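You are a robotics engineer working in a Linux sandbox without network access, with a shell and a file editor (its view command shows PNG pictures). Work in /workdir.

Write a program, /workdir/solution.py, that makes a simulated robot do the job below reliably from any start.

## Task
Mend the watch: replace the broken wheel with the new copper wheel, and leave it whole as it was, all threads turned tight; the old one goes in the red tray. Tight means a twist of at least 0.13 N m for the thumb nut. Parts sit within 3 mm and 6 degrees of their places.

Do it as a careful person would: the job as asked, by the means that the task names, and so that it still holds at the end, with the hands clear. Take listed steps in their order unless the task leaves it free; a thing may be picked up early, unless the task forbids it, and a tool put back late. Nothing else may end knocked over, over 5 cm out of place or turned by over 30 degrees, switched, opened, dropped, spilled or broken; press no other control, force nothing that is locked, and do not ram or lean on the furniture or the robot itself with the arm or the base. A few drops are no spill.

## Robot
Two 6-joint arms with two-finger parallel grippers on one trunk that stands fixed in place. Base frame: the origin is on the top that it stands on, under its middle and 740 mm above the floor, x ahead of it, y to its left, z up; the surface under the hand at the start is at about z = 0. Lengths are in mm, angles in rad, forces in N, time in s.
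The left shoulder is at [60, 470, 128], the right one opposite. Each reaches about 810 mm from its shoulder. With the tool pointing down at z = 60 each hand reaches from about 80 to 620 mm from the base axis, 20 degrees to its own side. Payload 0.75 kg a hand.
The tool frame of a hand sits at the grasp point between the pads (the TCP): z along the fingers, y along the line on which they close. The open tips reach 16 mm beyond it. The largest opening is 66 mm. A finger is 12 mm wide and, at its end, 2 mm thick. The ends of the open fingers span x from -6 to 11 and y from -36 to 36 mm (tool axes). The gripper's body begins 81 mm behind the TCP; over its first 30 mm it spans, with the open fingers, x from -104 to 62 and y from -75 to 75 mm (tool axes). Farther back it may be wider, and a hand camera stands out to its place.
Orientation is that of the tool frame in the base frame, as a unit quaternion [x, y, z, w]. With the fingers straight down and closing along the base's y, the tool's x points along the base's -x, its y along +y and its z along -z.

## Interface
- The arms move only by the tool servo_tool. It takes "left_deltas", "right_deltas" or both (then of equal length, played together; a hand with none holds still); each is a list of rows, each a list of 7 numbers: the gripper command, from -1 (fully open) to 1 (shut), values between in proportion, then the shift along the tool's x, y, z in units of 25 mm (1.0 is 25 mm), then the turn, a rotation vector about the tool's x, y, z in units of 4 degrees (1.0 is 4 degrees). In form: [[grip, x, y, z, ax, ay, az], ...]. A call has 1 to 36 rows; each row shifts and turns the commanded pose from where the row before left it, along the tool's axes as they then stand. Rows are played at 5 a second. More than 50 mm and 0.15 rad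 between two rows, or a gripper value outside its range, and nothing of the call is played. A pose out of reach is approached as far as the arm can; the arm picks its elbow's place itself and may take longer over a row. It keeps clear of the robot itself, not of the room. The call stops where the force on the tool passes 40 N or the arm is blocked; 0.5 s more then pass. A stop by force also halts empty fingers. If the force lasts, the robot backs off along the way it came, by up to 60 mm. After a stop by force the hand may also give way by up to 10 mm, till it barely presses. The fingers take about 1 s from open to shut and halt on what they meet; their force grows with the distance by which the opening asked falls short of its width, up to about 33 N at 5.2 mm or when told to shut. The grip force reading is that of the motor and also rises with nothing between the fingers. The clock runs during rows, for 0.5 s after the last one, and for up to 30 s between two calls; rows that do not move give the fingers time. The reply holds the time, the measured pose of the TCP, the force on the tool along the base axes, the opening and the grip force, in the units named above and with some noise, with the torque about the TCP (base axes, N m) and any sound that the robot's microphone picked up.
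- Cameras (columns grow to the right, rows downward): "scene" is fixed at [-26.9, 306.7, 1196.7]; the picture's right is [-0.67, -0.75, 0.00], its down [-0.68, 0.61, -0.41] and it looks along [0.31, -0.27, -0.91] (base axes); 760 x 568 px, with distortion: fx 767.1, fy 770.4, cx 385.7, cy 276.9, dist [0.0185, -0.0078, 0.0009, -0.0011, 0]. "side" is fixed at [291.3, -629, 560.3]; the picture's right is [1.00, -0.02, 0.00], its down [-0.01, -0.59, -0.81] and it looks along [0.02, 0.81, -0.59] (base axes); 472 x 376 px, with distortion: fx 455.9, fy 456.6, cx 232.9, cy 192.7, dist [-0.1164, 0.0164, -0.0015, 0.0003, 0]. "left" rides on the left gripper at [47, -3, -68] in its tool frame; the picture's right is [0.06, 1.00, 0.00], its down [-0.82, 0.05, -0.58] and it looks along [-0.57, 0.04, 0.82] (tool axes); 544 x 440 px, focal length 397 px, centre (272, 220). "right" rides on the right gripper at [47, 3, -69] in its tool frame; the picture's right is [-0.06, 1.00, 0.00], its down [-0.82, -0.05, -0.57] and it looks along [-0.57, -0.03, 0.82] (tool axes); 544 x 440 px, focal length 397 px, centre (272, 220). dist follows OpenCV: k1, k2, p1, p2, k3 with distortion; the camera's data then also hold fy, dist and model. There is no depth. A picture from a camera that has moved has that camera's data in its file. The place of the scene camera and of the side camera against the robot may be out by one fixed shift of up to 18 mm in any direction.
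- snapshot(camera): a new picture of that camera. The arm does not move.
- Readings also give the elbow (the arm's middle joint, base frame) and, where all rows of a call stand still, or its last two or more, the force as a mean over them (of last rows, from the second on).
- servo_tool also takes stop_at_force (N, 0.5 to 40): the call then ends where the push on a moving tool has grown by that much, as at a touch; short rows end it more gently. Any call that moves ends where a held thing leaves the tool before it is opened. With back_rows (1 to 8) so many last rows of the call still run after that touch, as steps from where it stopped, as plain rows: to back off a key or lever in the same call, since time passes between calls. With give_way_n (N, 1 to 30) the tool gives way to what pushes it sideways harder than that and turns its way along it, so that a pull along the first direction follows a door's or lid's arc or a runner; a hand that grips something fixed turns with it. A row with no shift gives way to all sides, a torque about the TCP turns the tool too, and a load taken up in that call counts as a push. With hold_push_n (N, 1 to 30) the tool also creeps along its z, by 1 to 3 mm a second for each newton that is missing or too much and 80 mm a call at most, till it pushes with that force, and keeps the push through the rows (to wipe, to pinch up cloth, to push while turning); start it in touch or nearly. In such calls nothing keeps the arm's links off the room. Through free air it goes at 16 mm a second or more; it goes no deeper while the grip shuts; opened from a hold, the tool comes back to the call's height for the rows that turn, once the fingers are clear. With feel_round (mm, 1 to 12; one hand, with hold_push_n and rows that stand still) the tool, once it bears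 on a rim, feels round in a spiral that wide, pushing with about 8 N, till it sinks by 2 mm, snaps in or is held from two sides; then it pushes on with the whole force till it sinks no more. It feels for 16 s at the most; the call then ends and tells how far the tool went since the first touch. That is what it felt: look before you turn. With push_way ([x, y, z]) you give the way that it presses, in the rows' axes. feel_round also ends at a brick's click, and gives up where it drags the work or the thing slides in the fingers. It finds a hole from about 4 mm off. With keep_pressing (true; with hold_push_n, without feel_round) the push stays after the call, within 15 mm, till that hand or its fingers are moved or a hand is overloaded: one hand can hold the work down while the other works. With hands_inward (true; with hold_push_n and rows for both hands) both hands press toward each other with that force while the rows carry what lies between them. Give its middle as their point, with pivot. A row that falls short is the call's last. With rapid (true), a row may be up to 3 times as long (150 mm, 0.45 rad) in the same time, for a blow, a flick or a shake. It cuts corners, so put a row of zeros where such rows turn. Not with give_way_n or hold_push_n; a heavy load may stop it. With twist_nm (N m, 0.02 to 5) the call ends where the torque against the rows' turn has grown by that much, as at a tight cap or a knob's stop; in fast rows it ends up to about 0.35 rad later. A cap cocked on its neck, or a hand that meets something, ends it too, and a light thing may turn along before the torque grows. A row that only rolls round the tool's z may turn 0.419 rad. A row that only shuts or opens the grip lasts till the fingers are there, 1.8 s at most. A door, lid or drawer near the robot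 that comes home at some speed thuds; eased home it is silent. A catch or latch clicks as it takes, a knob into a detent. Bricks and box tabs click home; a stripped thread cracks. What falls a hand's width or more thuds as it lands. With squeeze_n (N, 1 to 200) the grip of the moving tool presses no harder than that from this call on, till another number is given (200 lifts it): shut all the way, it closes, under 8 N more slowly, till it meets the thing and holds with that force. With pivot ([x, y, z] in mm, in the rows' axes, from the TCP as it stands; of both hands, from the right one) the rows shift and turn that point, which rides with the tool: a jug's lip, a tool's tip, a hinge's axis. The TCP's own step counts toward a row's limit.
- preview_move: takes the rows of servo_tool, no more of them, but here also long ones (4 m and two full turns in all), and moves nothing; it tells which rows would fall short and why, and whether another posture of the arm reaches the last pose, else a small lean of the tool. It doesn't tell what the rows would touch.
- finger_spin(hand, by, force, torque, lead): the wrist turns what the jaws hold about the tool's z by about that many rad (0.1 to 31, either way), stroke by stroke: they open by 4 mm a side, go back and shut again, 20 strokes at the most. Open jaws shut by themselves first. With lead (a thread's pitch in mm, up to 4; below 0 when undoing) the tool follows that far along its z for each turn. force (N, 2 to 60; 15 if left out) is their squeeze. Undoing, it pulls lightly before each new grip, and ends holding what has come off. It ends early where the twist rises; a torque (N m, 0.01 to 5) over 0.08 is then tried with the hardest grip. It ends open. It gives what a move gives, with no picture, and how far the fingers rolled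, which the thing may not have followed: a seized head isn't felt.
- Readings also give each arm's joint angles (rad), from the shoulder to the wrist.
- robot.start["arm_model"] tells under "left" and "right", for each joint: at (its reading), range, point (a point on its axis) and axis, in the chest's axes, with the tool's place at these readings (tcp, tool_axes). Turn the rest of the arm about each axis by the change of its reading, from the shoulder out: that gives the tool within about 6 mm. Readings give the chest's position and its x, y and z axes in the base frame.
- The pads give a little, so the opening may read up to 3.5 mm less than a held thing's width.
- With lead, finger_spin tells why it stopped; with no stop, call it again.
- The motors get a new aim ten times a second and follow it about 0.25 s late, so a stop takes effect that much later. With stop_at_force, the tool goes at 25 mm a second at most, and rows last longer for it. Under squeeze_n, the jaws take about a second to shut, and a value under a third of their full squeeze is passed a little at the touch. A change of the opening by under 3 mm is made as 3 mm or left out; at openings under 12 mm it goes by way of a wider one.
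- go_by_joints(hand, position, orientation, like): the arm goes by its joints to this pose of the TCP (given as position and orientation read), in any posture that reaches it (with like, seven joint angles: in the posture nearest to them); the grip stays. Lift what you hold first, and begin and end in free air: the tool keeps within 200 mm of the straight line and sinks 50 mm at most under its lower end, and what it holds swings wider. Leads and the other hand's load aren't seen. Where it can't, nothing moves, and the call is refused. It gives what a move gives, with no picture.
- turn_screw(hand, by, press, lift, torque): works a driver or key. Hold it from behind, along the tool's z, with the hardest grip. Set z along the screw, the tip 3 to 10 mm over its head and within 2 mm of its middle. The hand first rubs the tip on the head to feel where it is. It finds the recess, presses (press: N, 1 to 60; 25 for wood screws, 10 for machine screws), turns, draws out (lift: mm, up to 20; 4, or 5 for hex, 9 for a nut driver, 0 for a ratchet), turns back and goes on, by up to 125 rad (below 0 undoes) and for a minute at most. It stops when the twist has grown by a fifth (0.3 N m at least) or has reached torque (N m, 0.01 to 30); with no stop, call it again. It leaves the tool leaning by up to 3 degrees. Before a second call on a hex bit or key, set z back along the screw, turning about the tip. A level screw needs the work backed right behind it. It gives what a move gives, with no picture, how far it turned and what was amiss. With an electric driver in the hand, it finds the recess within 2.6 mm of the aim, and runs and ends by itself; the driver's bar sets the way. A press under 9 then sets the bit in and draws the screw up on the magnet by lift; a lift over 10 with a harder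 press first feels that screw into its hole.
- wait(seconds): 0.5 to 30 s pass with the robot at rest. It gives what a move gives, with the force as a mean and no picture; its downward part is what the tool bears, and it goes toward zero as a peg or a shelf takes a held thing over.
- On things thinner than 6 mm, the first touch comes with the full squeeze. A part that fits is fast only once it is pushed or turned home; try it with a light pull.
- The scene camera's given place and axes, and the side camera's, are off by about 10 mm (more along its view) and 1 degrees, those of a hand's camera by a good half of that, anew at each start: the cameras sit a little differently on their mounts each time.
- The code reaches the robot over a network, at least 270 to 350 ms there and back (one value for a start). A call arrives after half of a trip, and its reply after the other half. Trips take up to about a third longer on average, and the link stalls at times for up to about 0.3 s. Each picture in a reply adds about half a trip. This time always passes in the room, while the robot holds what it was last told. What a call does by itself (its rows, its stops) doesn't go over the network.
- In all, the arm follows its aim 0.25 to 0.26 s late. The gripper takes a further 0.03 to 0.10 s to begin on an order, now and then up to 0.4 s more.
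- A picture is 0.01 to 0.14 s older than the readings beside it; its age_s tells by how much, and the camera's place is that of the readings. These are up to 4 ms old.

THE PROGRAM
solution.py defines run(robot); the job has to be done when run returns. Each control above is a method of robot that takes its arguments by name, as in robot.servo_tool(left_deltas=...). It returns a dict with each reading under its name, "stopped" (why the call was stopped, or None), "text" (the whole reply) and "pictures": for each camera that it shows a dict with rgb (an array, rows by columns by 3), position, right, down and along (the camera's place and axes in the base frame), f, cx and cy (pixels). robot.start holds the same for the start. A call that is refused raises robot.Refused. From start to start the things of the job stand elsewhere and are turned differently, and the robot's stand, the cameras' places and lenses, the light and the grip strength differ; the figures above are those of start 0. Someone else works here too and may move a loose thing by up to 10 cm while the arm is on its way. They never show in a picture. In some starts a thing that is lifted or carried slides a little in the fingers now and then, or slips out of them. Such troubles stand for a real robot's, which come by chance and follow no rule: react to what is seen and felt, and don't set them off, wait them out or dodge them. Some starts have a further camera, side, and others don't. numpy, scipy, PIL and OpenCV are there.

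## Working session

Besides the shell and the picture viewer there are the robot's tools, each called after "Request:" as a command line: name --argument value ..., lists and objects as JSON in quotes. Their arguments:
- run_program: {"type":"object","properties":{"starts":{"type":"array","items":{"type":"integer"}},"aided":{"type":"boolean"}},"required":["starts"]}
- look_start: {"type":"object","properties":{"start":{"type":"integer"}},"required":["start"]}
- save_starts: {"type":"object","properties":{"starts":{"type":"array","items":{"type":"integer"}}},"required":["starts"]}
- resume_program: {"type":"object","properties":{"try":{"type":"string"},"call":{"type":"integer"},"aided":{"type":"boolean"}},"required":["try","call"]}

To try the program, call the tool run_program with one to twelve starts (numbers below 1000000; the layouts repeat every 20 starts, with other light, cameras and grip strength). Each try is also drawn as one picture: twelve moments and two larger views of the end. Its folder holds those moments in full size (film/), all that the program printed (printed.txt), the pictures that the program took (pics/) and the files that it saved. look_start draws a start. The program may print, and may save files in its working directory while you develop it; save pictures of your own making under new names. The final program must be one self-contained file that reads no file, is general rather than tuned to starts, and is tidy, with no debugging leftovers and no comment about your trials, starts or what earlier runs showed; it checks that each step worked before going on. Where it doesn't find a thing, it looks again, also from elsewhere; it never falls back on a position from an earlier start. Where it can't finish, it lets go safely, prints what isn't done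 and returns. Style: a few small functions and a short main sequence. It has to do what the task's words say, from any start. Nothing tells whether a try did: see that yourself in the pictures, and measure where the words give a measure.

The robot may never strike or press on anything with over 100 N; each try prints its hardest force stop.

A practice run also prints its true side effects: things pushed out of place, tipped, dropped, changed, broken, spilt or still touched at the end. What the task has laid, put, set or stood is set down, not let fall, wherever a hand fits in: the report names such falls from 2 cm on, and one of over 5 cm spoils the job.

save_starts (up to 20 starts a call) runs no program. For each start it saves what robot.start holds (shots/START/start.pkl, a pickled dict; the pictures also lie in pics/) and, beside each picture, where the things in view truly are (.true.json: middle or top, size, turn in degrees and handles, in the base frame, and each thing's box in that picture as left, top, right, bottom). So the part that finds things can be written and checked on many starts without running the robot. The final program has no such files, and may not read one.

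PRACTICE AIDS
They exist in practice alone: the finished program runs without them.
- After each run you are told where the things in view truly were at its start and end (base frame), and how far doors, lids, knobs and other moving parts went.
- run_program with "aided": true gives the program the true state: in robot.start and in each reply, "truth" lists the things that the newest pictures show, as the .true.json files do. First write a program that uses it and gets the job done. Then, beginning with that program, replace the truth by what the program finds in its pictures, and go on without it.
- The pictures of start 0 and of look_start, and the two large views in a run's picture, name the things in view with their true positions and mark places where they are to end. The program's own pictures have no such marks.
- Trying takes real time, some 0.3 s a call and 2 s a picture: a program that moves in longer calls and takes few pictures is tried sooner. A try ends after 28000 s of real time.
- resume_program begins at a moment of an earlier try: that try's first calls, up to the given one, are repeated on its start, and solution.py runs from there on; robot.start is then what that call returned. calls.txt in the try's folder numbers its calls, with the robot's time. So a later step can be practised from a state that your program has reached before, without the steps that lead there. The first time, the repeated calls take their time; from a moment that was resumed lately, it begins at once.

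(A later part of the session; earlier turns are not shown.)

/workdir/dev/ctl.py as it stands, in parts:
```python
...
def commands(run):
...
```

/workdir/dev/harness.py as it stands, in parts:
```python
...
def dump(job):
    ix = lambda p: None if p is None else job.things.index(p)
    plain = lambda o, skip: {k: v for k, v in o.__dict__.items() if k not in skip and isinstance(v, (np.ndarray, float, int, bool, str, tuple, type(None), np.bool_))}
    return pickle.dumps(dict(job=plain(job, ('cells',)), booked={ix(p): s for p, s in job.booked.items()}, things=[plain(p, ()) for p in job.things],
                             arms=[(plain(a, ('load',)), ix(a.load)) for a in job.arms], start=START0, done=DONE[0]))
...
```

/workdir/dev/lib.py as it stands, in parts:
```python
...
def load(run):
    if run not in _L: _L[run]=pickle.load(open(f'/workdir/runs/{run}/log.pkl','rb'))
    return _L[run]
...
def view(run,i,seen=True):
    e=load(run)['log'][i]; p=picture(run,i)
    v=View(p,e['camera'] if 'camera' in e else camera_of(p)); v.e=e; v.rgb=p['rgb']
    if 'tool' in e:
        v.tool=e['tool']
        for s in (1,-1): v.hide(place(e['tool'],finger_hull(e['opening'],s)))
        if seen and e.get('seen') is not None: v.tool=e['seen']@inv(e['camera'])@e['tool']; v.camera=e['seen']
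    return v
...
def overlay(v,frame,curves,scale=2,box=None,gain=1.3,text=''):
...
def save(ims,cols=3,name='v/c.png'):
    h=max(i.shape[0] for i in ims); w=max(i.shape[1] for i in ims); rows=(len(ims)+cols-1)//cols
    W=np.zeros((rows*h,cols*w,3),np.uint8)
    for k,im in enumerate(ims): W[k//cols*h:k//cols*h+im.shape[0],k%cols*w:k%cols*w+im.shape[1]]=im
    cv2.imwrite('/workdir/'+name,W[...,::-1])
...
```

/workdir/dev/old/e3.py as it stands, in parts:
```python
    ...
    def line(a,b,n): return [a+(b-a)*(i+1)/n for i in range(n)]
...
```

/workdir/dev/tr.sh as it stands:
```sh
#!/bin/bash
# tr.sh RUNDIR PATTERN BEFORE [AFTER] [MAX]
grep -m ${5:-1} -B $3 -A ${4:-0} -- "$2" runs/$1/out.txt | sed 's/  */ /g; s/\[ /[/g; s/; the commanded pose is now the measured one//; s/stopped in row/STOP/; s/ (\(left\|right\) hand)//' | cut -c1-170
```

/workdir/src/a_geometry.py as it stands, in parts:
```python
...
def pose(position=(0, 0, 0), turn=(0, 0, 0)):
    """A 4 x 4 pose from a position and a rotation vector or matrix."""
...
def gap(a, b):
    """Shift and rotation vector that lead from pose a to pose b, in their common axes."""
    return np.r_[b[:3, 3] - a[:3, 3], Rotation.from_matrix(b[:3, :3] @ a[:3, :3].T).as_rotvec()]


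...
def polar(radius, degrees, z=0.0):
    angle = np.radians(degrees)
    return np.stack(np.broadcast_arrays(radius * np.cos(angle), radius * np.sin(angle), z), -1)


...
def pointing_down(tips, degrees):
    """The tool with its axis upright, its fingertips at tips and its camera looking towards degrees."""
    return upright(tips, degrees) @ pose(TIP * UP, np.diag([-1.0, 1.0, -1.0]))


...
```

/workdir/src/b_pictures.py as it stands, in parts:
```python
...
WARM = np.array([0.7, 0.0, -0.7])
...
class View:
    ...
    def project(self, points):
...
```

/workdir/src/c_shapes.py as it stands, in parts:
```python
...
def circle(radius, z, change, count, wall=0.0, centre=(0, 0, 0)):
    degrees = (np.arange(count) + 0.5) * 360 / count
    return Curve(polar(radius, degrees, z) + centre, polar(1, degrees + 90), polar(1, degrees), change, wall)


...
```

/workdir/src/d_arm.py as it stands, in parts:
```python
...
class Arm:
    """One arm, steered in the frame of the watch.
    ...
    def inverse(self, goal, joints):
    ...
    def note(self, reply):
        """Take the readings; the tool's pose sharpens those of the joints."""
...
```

View /workdir/v/s.png

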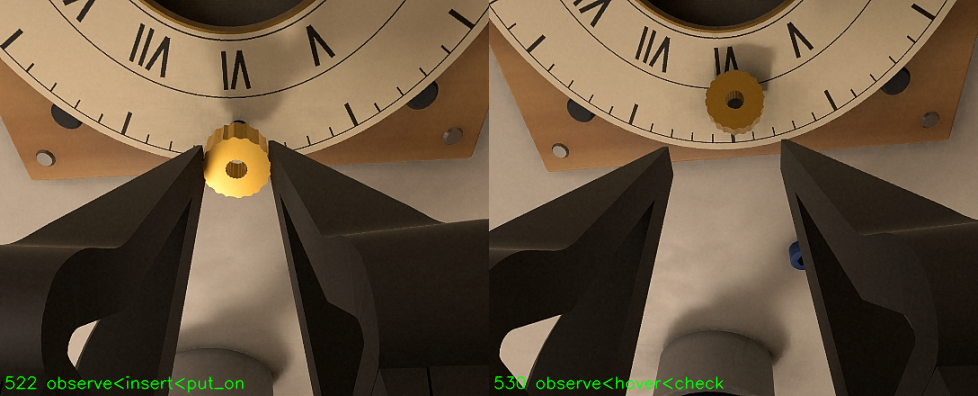

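```bash
cd /workdir/dev; cat > t3.py <<'EOF'
from ctl import *
ims=[]
for run,i,stud,c in (('016_start0',339,60,70),('016_start0',339,180,70),('017_start1',522,180,60),('017_start1',530,180,60)):
    v=view(run,i)
    cur=[circle(3,z,WARM,12,0,polar(72,stud)) for z in ((32,46,50) if i==339 else (40,46))]
    ims.append(overlay(v,np.eye(4),cur,3,[*v.project(polar(72,stud,44)),c]))
save(ims,4)
C=commands('017_start1')
for c in C:
    if 521<=c['i']<=526: print(c['i'],'lag',((c['last']-c['Q'][-1])*1e3),'moved',(c['last']-c['first'])*1e3,c['r']['right_contact_force'],c['r']['right_wrist_torque'],c['r']['right_gripper_force'],c['r']['text'][-150:].split('\n')[-1][:100] if c['i']==523 else '')
c=[c for c in C if c['i']==523][0]; print((c['Q']-c['first'])*1e3)
EOF
python3 t3.py; grep -A3 -B12 finger_spin old/e6.py | head -30; grep -i "finger\|turned\|roll" ../runs/009_start0/printed.txt | cut -c1-600 | head -5
```

```text
521 lag [ 3.4  27.86 -2.93 -3.01  0.41 -8.71] moved [ -6.52  18.6   31.01   2.22 -36.67  -4.02] [-2.4, -5.5, -2.2] [0.14, 0.0, -0.01] 33.4 
523 lag [24.08 21.19 -3.81 -2.34 -1.89 -7.51] moved [ 21.73  10.57  19.02   1.01 -38.25 -19.84] [1.4, -0.4, 3.2] [-0.17, 0.12, -0.1] 32.8 chest axes: [[1.0, 0.0, 0.0], [0.0, 1.0, 0.0], [0.0, 0.0, 1.0]]
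524 lag [ 6.79 25.76 -0.25 -5.22 -2.25 -6.75] moved [ 2.96 -0.2  -1.45 -0.36  1.14  3.61] [-2.5, -6.5, -1.6] [0.03, 0.04, -0.03] 32.4 
525 lag [ 6.74 25.27  0.   -4.87 -3.13 -5.82] moved [-0.05 -0.49  0.25  0.35 -0.89  0.93] [-0.5, -1.5, 0.8] [-0.2, 0.11, -0.03] 0.0 
526 lag [  6.3   36.04 -12.45  -3.76   4.37  -8.6 ] moved [  2.31 -13.21 -52.12   0.94  69.52   2.1 ] [2.4, 8.4, 0.7] [-0.2, 0.14, -0.03] 0.0 
[[ -3.4  -27.86   2.93   3.01  -0.41   8.71]
 [  2.62 -21.4    7.6    3.13  -0.33   3.2 ]
 [  5.2  -18.63   9.6    3.18  -0.3    0.84]
 [  6.67 -14.82  15.88   2.67  -8.6   -4.84]
 [  8.08 -11.09  21.84   2.18 -16.55 -10.29]
 [  9.04  -7.88  26.85   1.79 -23.71 -14.96]
 [  9.26  -5.52  30.44   1.56 -29.72 -18.4 ]
 [  9.45  -3.56  33.35   1.37 -34.64 -21.21]
 [  9.58  -2.08  35.48   1.23 -38.29 -23.31]
 [  9.67  -1.17  36.79   1.14 -40.53 -24.6 ]
 [  9.7   -0.85  37.23   1.11 -41.29 -25.03]
 [  9.7   -0.85  37.23   1.11 -41.29 -25.03]
 [ -2.35 -10.62  22.83   3.35 -36.37 -12.33]]
        zt = tipsz(a) - z + 2
        a.set_opening(0); rep(a, 'shut'); a.look()
        lift(robot, a, name, 80 - z - 8)
        keep(L, R)
        park(robot, a, name, spot, pyaw, zt, w)
        keep(L, R)
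    a.grip = -1
    a.go(pointing_down((-20, 0, 110), 0)); sight_dial(a)
    name = 'thumb nut'
    take(robot, a, name, polar(72, 60), 42.5, 50, -90, 21, off=1)
    keep(L, R); print('KEEP', len(LOG))
    for k in range(4):
        a.note(robot.finger_spin(hand='left', by=-6.0, force=40, lead=-1.0)); rep(a, 'spin'); a.look(); print(truth(robot, name))
        if a.reply['left_gripper_force'] > 5: break
93 spin l t239 tips [35.12 64.12 45.85] lean [-0.25  0.83] yaw 127.6 cmd- [ 0.8  -3.11 -3.71] F [0.2, -0.2, 0.1] Tz -0.01 o 19.7 33.0 fingers rolled: -3.386 | strokes: 6 | stopped: the arm has no room for the strokes
```

View /workdir/v/c.png

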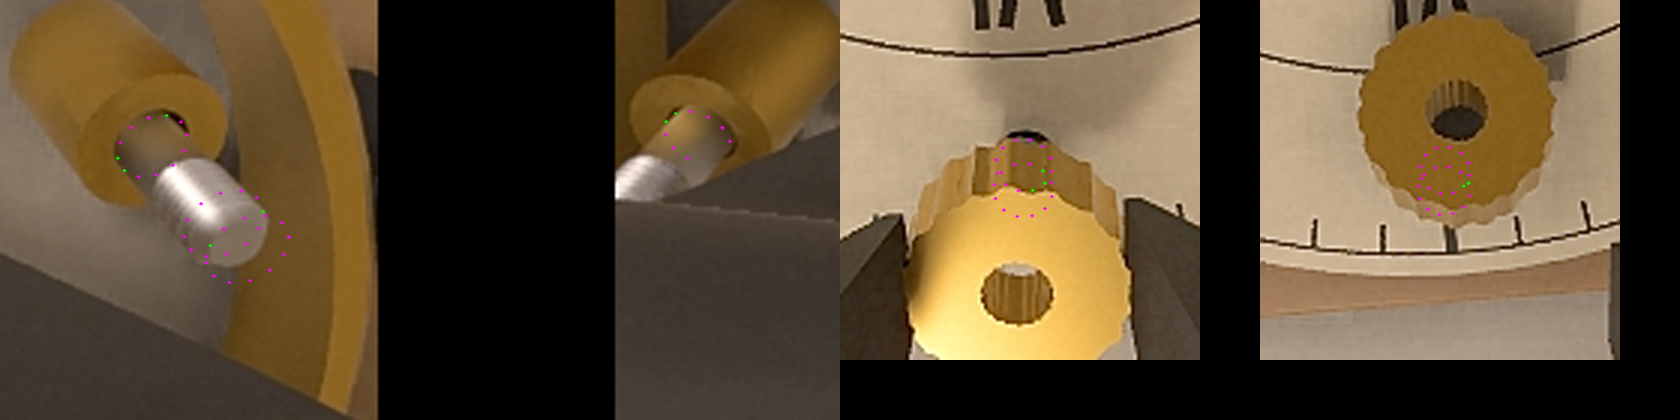

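```bash
cd /workdir/dev; cat > t4.py <<'EOF'
from ctl import *
D=[]
for s in range(10):
    run=f'017_start{s}'; C=commands(run); log=load(run)['log']
    anch={'left':False,'right':False}; k=0
    byi={c['i']:c for c in C}
    for i,e in enumerate(log):
        if e['name']=='go_by_joints': anch[e['kw']['hand']]=True
        if i in byi:
            c=byi[i]; c['anch']=anch[c['side']] and not c['r']['stopped']; c['start']=s
            c['F']=c['r'][c['side']+'_contact_force']; c['text']=c['r']['text'][-200:] if 'reach' in c['r']['text'] else ''
            if c['r']['stopped']: anch[c['side']]=False
            del c['r']; D.append(c)
    _L=sys.modules['lib']._L; _L.clear()
pickle.dump(D,open('/tmp/D.pkl','wb')); print(len(D))
EOF
python3 t4.py; cat > t5.py <<'EOF'
import pickle,numpy as np
np.set_printoptions(linewidth=200,suppress=True,precision=1,formatter={'float':lambda x:'%6.1f'%x})
D=pickle.load(open('/tmp/D.pkl','rb'))
def free(c):
    s=c['stack']
    return c['anch'] and not c['text'] and (s[0]=='go' or s[0]=='glide' and s[1] in('settle','release','insert')) and not 40<c['opening']<50
def obs(c,j):
    Q=c['Q'][:,j]; Q=Q[:-1] if c['stack'][0]=='glide' else Q
    d=np.sign(Q[-1]-Q[0]); moved=(c['last'][j]-c['first'][j])*d
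    ext=(Q*d).max()*d
    if moved<0.003 or abs(ext-Q[-1])>0.001: return None
    return d,(c['last'][j]-Q[-1])*1e3,moved*1e3
if __name__=='__main__':
  for j in range(6):
    print('joint',j)
    for s in (0,1,2,4,7,9):
      for side in ('left','right'):
        R=[(c,obs(c,j)) for c in D if c['start']==s and c['side']==side and free(c) and c['stack'][0]=='glide' and obs(c,j)]
        if len(R)<25: continue
        q=np.array([c['last'] for c,_ in R]); d,lag,mv=np.array([o for _,o in R]).T; L=np.array([-c['J'][2,j]/500 for c,_ in R])
        X={0:[1+0*d,-d,q[:,0]-.9],1:[1+0*d,-d,L-.9,-d*(L-.9)],2:[1+0*d,-d,L-.55,-d*(L-.55),q[:,2]-1.3],3:[1+0*d,-d,np.cos(q[:,5]),np.sin(q[:,5])],4:[1+0*d,-d,np.cos(q[:,5]),np.sin(q[:,5]),q[:,4]-1.5],5:[1+0*d,-d,q[:,5]]}[j]
        X=np.array(X).T; p=np.linalg.lstsq(X,lag,rcond=None)[0]
        print('  ',s,side[0],'n%3d'%len(R),p,'res %.1f'%(lag-X@p).std(),'plain %.1f'%(lag-X[:,:2]@np.linalg.lstsq(X[:,:2],lag,rcond=None)[0]).std())
EOF
python3 t5.py
```

```text
3407
joint 0
   0 l n 26 [   5.4    2.9   -6.5] res 3.9 plain 4.2
   1 r n 28 [ -44.8    5.1  -24.6] res 3.4 plain 6.1
joint 1
   0 l n 53 [  22.4   14.5   14.7   23.6] res 8.4 plain 9.1
   1 l n 31 [  20.3   12.3   22.5   11.4] res 3.3 plain 4.8
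   1 r n 48 [  24.5   13.3   28.8   11.1] res 4.9 plain 7.0
   2 l n 49 [  17.8   13.2   20.9   16.8] res 3.8 plain 5.3
   4 l n 44 [  19.2   12.7   18.7   15.0] res 4.0 plain 4.9
   7 l n 73 [  25.7   15.1   19.9   24.7] res 5.5 plain 7.0
joint 2
   0 l n 63 [   6.4    8.1  -94.2  -25.9  -12.8] res 8.4 plain 8.6
   1 l n 39 [   5.6    4.0   -6.4  -23.1   -2.0] res 4.8 plain 4.9
   1 r n 55 [   0.7    5.6  -12.6  -19.9    5.0] res 7.5 plain 8.0
   2 l n 56 [   6.9    5.7   88.4  -14.8    9.8] res 4.1 plain 4.3
   4 l n 44 [   3.7    5.4   -1.7   -9.9    0.0] res 3.7 plain 3.7
   7 l n 82 [  -2.1    5.1  -70.1  -36.3   -7.4] res 7.8 plain 8.1
joint 3
   7 l n 28 [   2.0    0.4   -0.5   -0.3] res 2.8 plain 2.8
joint 4
   0 l n 60 [   6.0    4.0   -0.4    0.5   10.6] res 5.2 plain 5.6
   1 l n 40 [  -0.6    1.7    1.1    2.5    4.9] res 2.9 plain 3.0
   1 r n 55 [   1.8    2.9   -1.8    0.4   12.1] res 3.1 plain 4.4
   2 l n 52 [   1.3    1.9    0.0   -1.8    6.9] res 3.9 plain 4.4
   4 l n 46 [   3.2    2.2    1.2   -0.7    5.2] res 4.1 plain 4.2
   7 l n 89 [   8.0    5.1   -0.7   -1.3   12.8] res 3.9 plain 4.4
joint 5
   0 l n 38 [   9.9    2.2   -0.3] res 12.7 plain 12.7
   1 r n 44 [  -8.0    4.2   -0.4] res 9.0 plain 9.0
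   2 l n 28 [  -1.5    2.9    1.7] res 4.6 plain 4.8
   7 l n 56 [ -10.4    3.8   -0.3] res 7.2 plain 7.2
```

```bash
cd /workdir/dev; cat > t6.py <<'EOF'
from t5 import *
import cv2
W=np.full((6*150,1400,3),255,np.uint8)
for col,(s,side) in enumerate(((7,'left'),(1,'right'))):
  for j in range(6):
    y0=j*150+75; off=15 if j==1 else 0
    for g in (-20,0,20): cv2.line(W,(col*700,y0-g*2),(col*700+690,y0-g*2),(0,0,0) if g==0 else (200,200,200),1)
    for c in D:
        if c['start']!=s or c['side']!=side: continue
        x=col*700+c['i']
        if j==5 or True:
            q=c['last'][j]; cv2.circle(W,(x,int(y0-(q-[0.9*(1 if side=='left' else -1),.6,1.3,0,1.2,0][j])*(22 if j==5 else 60))),1,(170,220,170),-1)
        if not c['anch']: cv2.line(W,(x,y0-70),(x,y0-60),(0,0,0),1)
        if free(c) and obs(c,j):
            d,lag,mv=obs(c,j); cv2.circle(W,(x,int(y0-2*(lag-off))),2,(0,0,255) if d>0 else (255,0,0),-1 if c['stack'][0]=='glide' else 1)
cv2.imwrite('/workdir/v/c.png',W)
EOF
python3 t6.py
```

```text
(no output)
```

View /workdir/v/c.png

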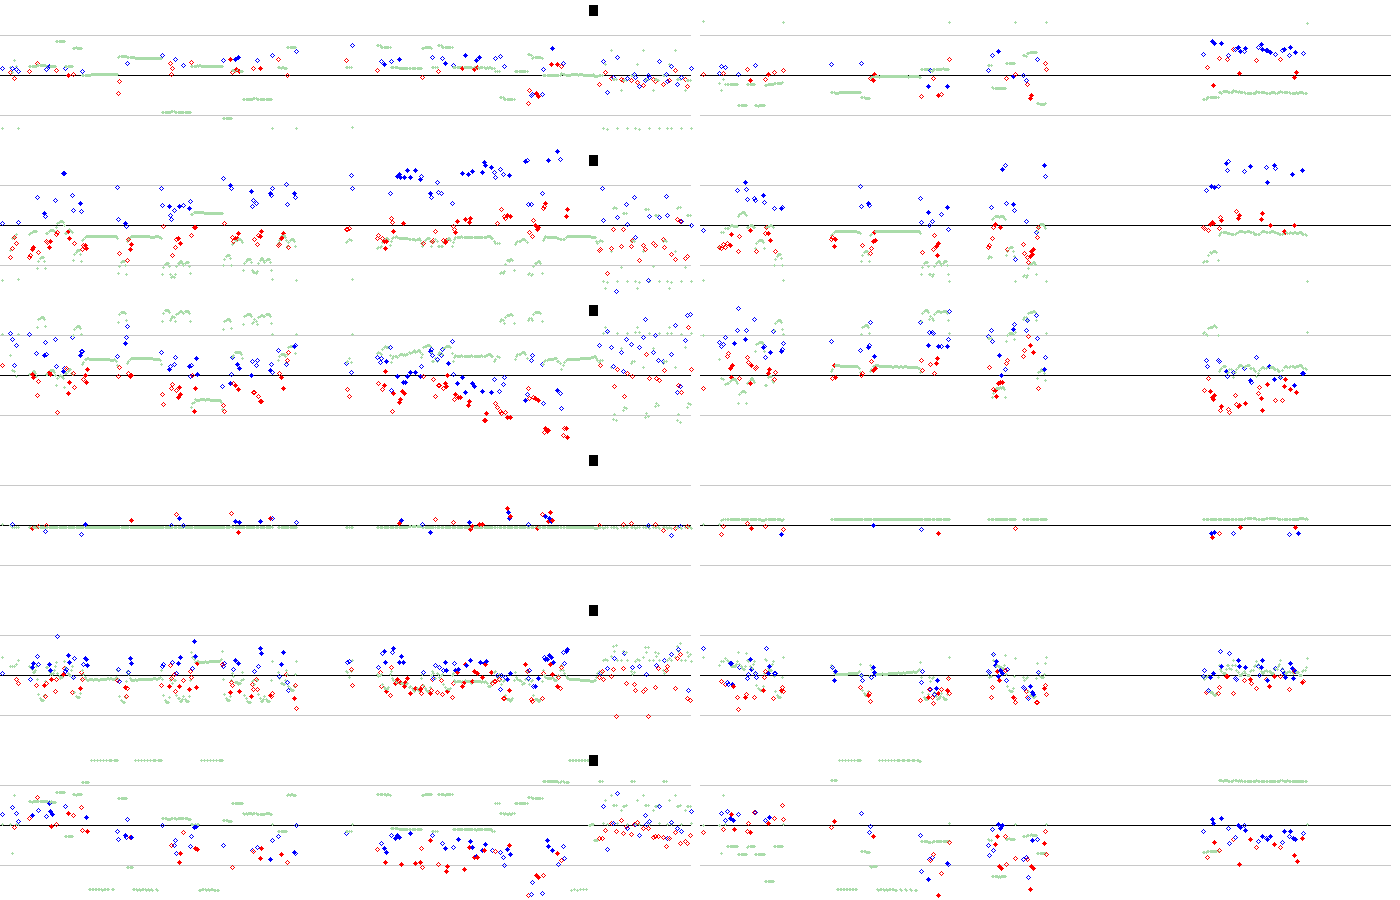

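```bash
cd /workdir/dev; cat > t7.py <<'EOF'
from lib import *
def drift(run,side,rule):
    d=load(run)
    class R: start=d['start']
    a=Arm(R,side); out=[]
    for i,e in enumerate(d['log']):
        if e['name']=='go_by_joints' and e['kw']['hand']==side:
            if out: break
            a.command=pose(e['kw']['position'],Rotation.from_quat(e['kw']['orientation']).as_matrix()); a.note(e['r'])
        elif e['name']=='servo_tool' and side+'_deltas' in e['kw']:
            if e['r']['stopped']: break
            for r in e['kw'][side+'_deltas']: a.command=rule(a.command,np.array(r[1:]))
            a.note(e['r']); out.append(np.r_[i,gap(a.reading,a.command)*[1,1,1,1e3,1e3,1e3]])
    return np.array(out)
P=lambda r:pose(r[:3]*25,np.radians(r[3:]*4))
rules=dict(exact=lambda c,r:c@P(r),r2=lambda c,r:c@P(r.round(2)),r3=lambda c,r:c@P(r.round(3)),
  turnfirst=lambda c,r:c@P(r*[0,0,0,1,1,1])@P(r*[1,1,1,0,0,0]))
for run,side in (('017_start7','left'),('017_start1','right'),('017_start0','left')):
    for n,f in rules.items():
        o=drift(run,side,f); print(run,side,n,len(o),'sd',o[:,1:].std(0))
o=drift('017_start7','left',rules['exact'])
for k in range(0,len(o),25): print(np.median(o[k:k+25],0))
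EOF
python3 t7.py
```

```text
017_start7 left exact 431 sd [1.64 2.5  3.96 8.29 5.94 8.15]
017_start7 left r2 431 sd [ 4.18  2.79  4.67  8.9   5.95 16.64]
017_start7 left r3 431 sd [1.71 2.64 4.03 8.19 5.95 7.73]
017_start7 left turnfirst 431 sd [36.34 40.76 14.4   8.29  5.94  8.15]
017_start1 right exact 299 sd [2.7  1.4  4.27 8.63 5.2  8.65]
017_start1 right r2 299 sd [ 5.17  2.2   4.56  8.99  7.74 16.34]
017_start1 right r3 299 sd [2.94 1.47 4.24 8.71 5.23 9.84]
017_start1 right turnfirst 299 sd [21.11 16.89  9.51  8.63  5.2   8.65]
017_start0 left exact 304 sd [2.27 1.7  3.99 7.97 7.55 7.2 ]
017_start0 left r2 304 sd [ 3.42  2.32  4.64 11.09  6.47 10.09]
017_start0 left r3 304 sd [2.26 1.76 4.   7.98 7.41 7.82]
017_start0 left turnfirst 304 sd [66.95 15.3   5.86  7.97  7.55  7.2 ]
[ 36.     1.35  -2.02   6.07 -16.61  -9.25  -1.33]
[ 64.     0.86  -1.81  10.44 -21.77  -6.8   -1.4 ]
[ 92.     1.63  -1.22   7.6  -16.43 -10.72   1.28]
[117.     1.57  -1.38   8.35 -18.11  -9.76   6.08]
[144.     2.24  -2.04   9.03 -20.89  -7.33   9.54]
[170.     1.04   0.74   3.97  -3.84 -13.94   9.52]
[199.     3.12   0.62  10.78 -19.46 -12.07  11.08]
[224.     1.96   1.19   8.14 -15.58 -10.91  15.8 ]
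[252.     0.61   1.71   5.11  -9.46 -13.05  15.54]
[286.     2.67  -0.28   8.98 -15.21  -7.29  17.26]
[390.     1.9    0.12   8.76 -19.25  -7.78  15.8 ]
[420.     1.53   1.21   7.74 -14.41  -4.53  15.35]
[450.     1.55   0.95   9.85 -18.55  -5.14  18.51]
[479.     1.69   2.42  10.   -17.33 -11.56  18.36]
[510.    -0.65   3.84   6.45 -10.99 -11.9   21.47]
[540.    -0.86   3.04   7.37 -14.79  -9.96  19.93]
[570.    -0.23   5.07  10.13 -14.03 -12.71  20.39]
[585.5    0.4    5.99   8.22 -10.63  -9.99  13.58]
```

```bash
cd /workdir/dev; cat > t8.py <<'EOF'
from t5 import *
# joint-wise GLS with random-walk drift on the sag
for kind in ('glide','go'):
 for j in range(6):
  print(kind,'joint',j); P=[]
  for s in range(10):
    for side in ('left','right'):
        own=[c for c in D if c['start']==s and c['side']==side]
        stop=[k for k,c in enumerate(own) if not c['anch']]; own=own[:stop[0]] if stop else own
        R=[(k,c,obs(c,j)) for k,c in enumerate(own) if free(c) and c['stack'][0]==kind and obs(c,j)]
        if len(R)<16: continue
        t=np.array([k for k,_,_ in R]); q=np.array([c['last'] for _,c,_ in R]); d,lag,mv=np.array([o for *_,o in R]).T; L=np.array([-c['J'][2,1]/500 for _,c,_ in R])
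        if min((d>0).sum(),(d<0).sum())<3: continue
        X=np.array({1:[1+0*d,-d,L-.95,-d*(L-.95)],2:[1+0*d,-d,L-.95,-d*(L-.95)]}.get(j,[1+0*d,-d])+[-d*np.log(np.minimum(mv,40)/10)]).T
        K=np.minimum(t[:,None],t)*0.5+np.eye(len(t))*5; Ki=np.linalg.inv(K)
        p=np.linalg.solve(X.T@Ki@X+1e-4*np.eye(X.shape[1]),X.T@Ki@lag); r=5*Ki@(lag-X@p)
        P.append(np.r_[p,r.std()])
  P=np.array(P); print('   n',len(P),'mean',np.median(P,0),'sd',P.std(0))
EOF
python3 t8.py
```

```text
glide joint 0
   n 3 mean [   1.5    3.5    0.4    2.4] sd [   1.8    2.0    0.6    0.2]
glide joint 1
   n 10 mean [  19.2   13.2   20.2   10.8    0.2    1.8] sd [   3.0    2.1    5.9    9.6    1.1    0.5]
glide joint 2
   n 13 mean [   5.6    5.4    2.9   -5.0   -0.2    2.8] sd [   2.3    1.3   13.0   10.9    1.4    0.7]
glide joint 3
   n 3 mean [   1.7    1.2   -2.1    1.4] sd [   2.1    1.8    1.6    0.0]
glide joint 4
   n 12 mean [  -0.4    1.7    0.9    2.3] sd [   2.1    1.6    0.9    0.6]
glide joint 5
   n 6 mean [  -0.1    3.2    1.3    3.0] sd [   3.3    1.2    1.7    0.7]
go joint 0
   n 16 mean [  -0.2    0.8    0.7    2.3] sd [   2.1    3.4    3.0    0.8]
go joint 1
   n 18 mean [  12.3   11.8   12.6    4.0   -1.9    4.1] sd [   2.9    4.4   11.1   24.8    5.3   15.3]
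go joint 2
   n 17 mean [   8.1    6.9   -2.8    1.2    0.5    5.1] sd [   4.8    7.1   15.2    6.6    4.8    2.0]
go joint 3
   n 1 mean [  -0.7   -1.2    0.9    0.8] sd [   0.0    0.0    0.0    0.0]
go joint 4
   n 17 mean [   0.9    4.6   -0.6    3.9] sd [   2.1    4.7    3.6    1.0]
go joint 5
   n 16 mean [  -0.8    0.7    2.0    3.1] sd [   3.1    3.5    2.9    0.7]
```

```bash
cd /workdir/dev; cat > t9.py <<'EOF'
from lib import *
D=pickle.load(open('/tmp/D.pkl','rb'))
for s in (4,6):
    for c in D:
        if c['start']==s and c['stack'][0]=='roll' and c['stack'][1]=='stroke' and c['last'][2]<0.75 and c['i']<300: print(s,c['side'],c['i'],c['last'][:5],'cmd',c['Q'][-1][1:3].round(3).tolist(),c['F'])
st=pickle.load(open('/workdir/shots/0/start.pkl','rb'))
class R: start=st
a=Arm(R,'left'); print(np.array(st['arm_model']['left']['range']).round(2).tolist())
for z in (43,60,100):
  print(z,[(r,round(a.inverse(pointing_down(np.array([60,470,z])+polar(r,-50),0),a.joints)[2],2)) for r in (520,540,560,570,580,585,590,595,600)])
EOF
python3 t9.py; cd ..; dev/tr.sh 017_start4 "STEP 6" 0 22 | cut -c1-120
```

```text
4 right 239 [-0.91  1.05  0.4  -0.02  1.76] cmd [1.033, 0.401] [-3.7, -5.5, 1.8]
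4 right 242 [-0.91  1.04  0.41 -0.02  1.75] cmd [1.032, 0.404] [-4.0, -5.2, 4.2]
4 right 245 [-0.91  1.05  0.4  -0.02  1.76] cmd [1.035, 0.392] [0.3, 2.9, 3.2]
4 right 248 [-0.91  1.07  0.36 -0.02  1.78] cmd [1.049, 0.357] [-5.2, -6.4, -0.6]
4 right 251 [-0.91  1.07  0.37 -0.02  1.78] cmd [1.037, 0.383] [-7.8, -9.6, -6.0]
4 right 254 [-0.91  1.06  0.36 -0.02  1.77] cmd [1.054, 0.34] [7.2, 11.1, 8.6]
4 right 257 [-0.91  1.07  0.32 -0.02  1.81] cmd [1.067, 0.306] [-0.8, 0.2, 2.3]
6 left 221 [0.93 1.02 0.46 0.03 1.67] cmd [1.016, 0.407] [-3.2, 3.2, -6.2]
6 left 224 [0.93 1.02 0.47 0.03 1.66] cmd [1.019, 0.396] [10.0, -10.9, -2.2]
6 left 227 [0.93 1.01 0.49 0.03 1.66] cmd [0.995, 0.458] [-12.4, 15.5, -7.7]
6 left 230 [0.93 1.   0.5  0.03 1.65] cmd [0.993, 0.458] [-8.3, 10.2, -7.1]
6 left 233 [0.93 1.01 0.46 0.03 1.68] cmd [1.018, 0.392] [9.9, -13.3, 5.7]
[[-3.05, 3.05], [-1.82, 1.22], [0.0, 0.0], [0.03, 3.11], [-3.05, 3.05], [-1.83, 2.2], [-3.05, 3.05]]
43 [(520, np.float64(1.16)), (540, np.float64(1.02)), (560, np.float64(0.84)), (570, np.float64(0.72)), (580, np.float64(0.58)), (585, np.float64(0.49)), (590, np.float64(0.33)), (595, np.float64(0.02)), (600, np.float64(0.34))]
60 [(520, np.float64(1.13)), (540, np.float64(0.98)), (560, np.float64(0.79)), (570, np.float64(0.67)), (580, np.float64(0.51)), (585, np.float64(0.37)), (590, np.float64(0.07)), (595, np.float64(0.32)), (600, np.float64(0.32))]
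100 [(520, np.float64(1.04)), (540, np.float64(0.87)), (560, np.float64(0.64)), (570, np.float64(0.47)), (580, np.float64(0.24)), (585, np.float64(0.32)), (590, np.float64(0.32)), (595, np.float64(0.32)), (600, np.float64(0.32))]
=== STEP 6 take_off thumb nut at call 228 cpu 5
> take_off thumb nut
 > take thumb nut
 > locate thumb nut 
 #228 l t587 go<rise [-216. 2. 90.9] y-1 l0.1 c [2. -4. 15.] F [0. -0. -5.] Tz -0.02 o 33.5 
 #229 l t590 go<use [-53.8 407.8 187.8] y-1 l0.5 c [1. 2. 6.] F [-5. 0. -4.] Tz 0.02 o 33.5 
 #230 r t595 go<travel [27. -75.4 90.7] y-60 l1.0 c [2. 2. 15.] F [5. 5. 0.] Tz 0.01 o 34.4 
 #231 r t596 go<travel [32.6 -68.2 77.3] y-60 l0.2 c [1. 1. 8.] F [-6. -6. 0.] Tz 0.04 o 34.4 
 #232 PIC right observe<hover<close_in
 sight True fits 1 best 0.86/125 moved [1.3 1.5 0.6] [0. -0. 0.1]
 find thumb nut True fits 1 best 0.86/86 [35.9 -62.1 39.6] h-0.0 l0.2 TRUE [36. -62. 40.] h0 tilt0
 > grasp right thumb nut
 #233 r t600 glide<settle [37.4 -64.9 58. ] y-60 l0.2 c [2. 2. 10.] F [-8. -11. -2.] Tz 0.01 o 34.4 
 #234 r t604 glide<settle [38.2 -64.2 48.5] y-60 l0.7 c [1. 1. 6.] F [2. 1. 3.] Tz 0.01 o 34.4 
 #235 r t607 glide<settle [37. -65.2 43.6] y-60 l0.3 c [2. 2. 10.] F [-10. -14. -2.] Tz -0.01 o 34.4 
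 #236 r t608 set_fingers<grasp [38.4 -65.2 44.7] y-60 l0.1 c [0. 2. 9.] F [-7. -8. -0.] Tz -0.02 o 19.8 
 > unscrew right thumb nut
 #237 r t610 roll<regrip [37.6 -65.7 42. ] y-118 l0.3 c [1. 3. 11.] F [-0. 0. 0.] Tz -0.03 o 32.8 
 #238 r t611 regrip<stroke [36.6 -64.6 42.2] y-118 l0.3 c [1. 4. 12.] F [-10. -12. -3.] Tz 0.0 o 32.8 
 #239 r t616 roll<stroke [36. -62.2 46.8] y-140 l0.1 c [2. 2. 8.] F [-4. -6. 2.] Tz -0.04 o 19.6 
 #240 r t620 roll<regrip [35.9 -62.1 45.3] y-118 l0.1 c [2. 2. 10.] F [-7. -8. -1.] Tz 0.02 o 32.8 
 #241 r t621 regrip<stroke [35.9 -62.3 45.3] y-118 l0.1 c [2. 2. 9.] F [-5. -6. -1.] Tz 0.01 o 32.8 
 #242 r t626 roll<stroke [35.6 -62.2 45.8] y-141 l0.1 c [2. 1. 9.] F [-4. -5. 4.] Tz -0.01 o 19.6 
```

```bash
cd /workdir; dev/tr.sh 017_start0 "TROUBLE.*wheel slipped" 0 60 | grep -v '^ #' | head -14; cat > dev/t10.py <<'EOF'
import re,sys,glob
for f in sorted(glob.glob('/workdir/runs/%s_start*/out.txt'%sys.argv[1])):
    part=None;row=[]
    for l in open(f):
        m=re.search(r'> grasp (\w)\w+ (.*)',l)
        if m: part=m[2].split()[0][:3]; row.append('| '+part)
        m=re.search(r'= gauge +fits (\d+) best ([\d.]+)/\d+ held \[(.*?)\]',l)
        if m:
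            h=list(map(float,m[3].split())); row.append('%.0f,%.0f%s'%(h[0],h[2],'' if float(m[2])>.6 else '?%s'%m[2])+('' if abs(h[3])+abs(h[4])<2.5 else ' T%.0f,%.0f'%(h[3],h[4])))
    print(f.split('/')[-2][-2:],' '.join(row))
EOF
python3 dev/t10.py 017; grep -h -o "heard.*" runs/017*/out.txt | sort | uniq -c; grep -c "lower False" runs/017*/out.txt | tr '\n' ' ' | sed 's/runs.017_start//g; s/.out.txt//g';  grep -c "lower True" runs/017*/out.txt | tr '\n' ' '| sed 's/runs.017_start//g; s/.out.txt//g'
```

```text
 !! TROUBLE the copper wheel slipped out of the fingers
> let_go
> put_on copper wheel
 > rehearse left copper wheel
 sight True fits 1 best 0.76/214 moved [-0.4 0. 0.1] [0. -0. 0.]
 sight True fits 1 best 0.76/195 moved [0.2 -0.1 0.1] [0. -0. 0.]
 = rehearse -0.19959006547974853
 > take copper wheel left
 > locate copper wheel left
 find copper wheel True fits 4 best 0.91/105 [-150.6 -4.8 -0.1] h3.8 l0.2 TRUE [-151. -6. 0.] h-68 tilt0
 find copper wheel True fits 1 best 0.82/97 [-150.9 -4.8 0. ] h3.9 l0.4 TRUE [-151. -6. 0.] h-68 tilt0
 > grasp left copper wheel
 > gauge left 
 = gauge fits 1 best 0.92/68 held [1.5 -0.1 7.8 0.3 -0.4 -4.2] at [-151. -2.9 8.4] h3.9 l0.7
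t0 | cap 3,2 | min 2,3 | hou 2,3 | thu 0,3 | thu 0,4 | thu 0,5 | dia 3,1 | bro 3,8 | bro 3,8 | bro 3,8 | cop | cop 2,8 2,8 | dia 2,4 2,4 | thu 2,5 2,5 | thu | thu
t1 | cap 3,2 | min 2,4 | hou 1,4 | thu -1,5 | thu -1,3 | thu 1,4 | thu 2,3 | dia 3,3 T-1,2 | dia 4,2 | bro 3,8 | cop 2,7 | cop 2,7 2,7 | dia 3,2 3,2 | thu 2,4 2,4 2,4 2,4 | thu | thu 2,6 2,6 | thu 2,-1?0.54 3,-2 | thu 4,3 4,3 | thu 2,3 2,3
t2 | cap 3,4 | min 2,5?0.50 | min 3,3 | hou 2,5 | thu -1,3 | thu 1,6 | thu 2,5 | thu 1,3 | thu 2,5 | dia 2,4 | dia 3,4 | bro 1,7 | bro 3,8 | cop 4,8 | cop 2,7 2,7 | dia 4,2 4,3 | thu 2,3 2,3 2,4 | thu
t3 | cap 2,3 | min 3,4 | hou 2,5 | thu -1,4 | thu -0,4 | thu -1,4 | dia
t4 | cap 2,4 | min 2,4 | min 3,4 | hou 3,5 | hou 3,3 | thu 0,4 | thu 0,3 | thu 2,8 | dia 2,2?0.26 | dia 3,3?0.25 | bro 2,8 | bro 2,7 | cop 2,9 | cop 2,9 2,9 2,9 | dia 4,4?0.21 4,4 | thu 3,5 3,7 | thu
t5 
t6 | cap 3,3 | cap 3,4 | min 2,3 | hou 3,4 | hou 3,3 | thu -1,4 | thu -2,3 | thu | thu
t7 | cap 3,4 | min 2,4 | hou 2,4 | thu -2,3 | thu -1,3 | thu 4,4 | thu -0,2 | dia 3,6 T-2,8 | dia 3,3 | bro 2,8 | bro 2,10 | bro 2,8 | cop 2,8 | cop 3,9 3,9 4,9 4,9 T-0,3 4,9 T-0,4 4,9?0.33 T-0,4 4,9?0.32 T-0,4 | cop 4,8 4,8 4,8 4,8 4,8 | dia 2,3 2,3 | thu 3,2 3,2 | thu
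t8 | cap 2,5 | min 2,4 | hou 2,5 | thu 0,2 | thu 2,4 | thu -0,4 | thu
t9 | cap 4,3 | min 2,5 | hou 1,3 | thu 1,2 | thu | thu 1,5 | thu -0,4 | dia
      9 heard: pop
0:0 1:2 2:1 3:0 4:1 5:0 6:0 7:8 8:0 9:0 0:3 1:7 2:3 3:0 4:3 5:0 6:0 7:3 8:0 9:0 
```

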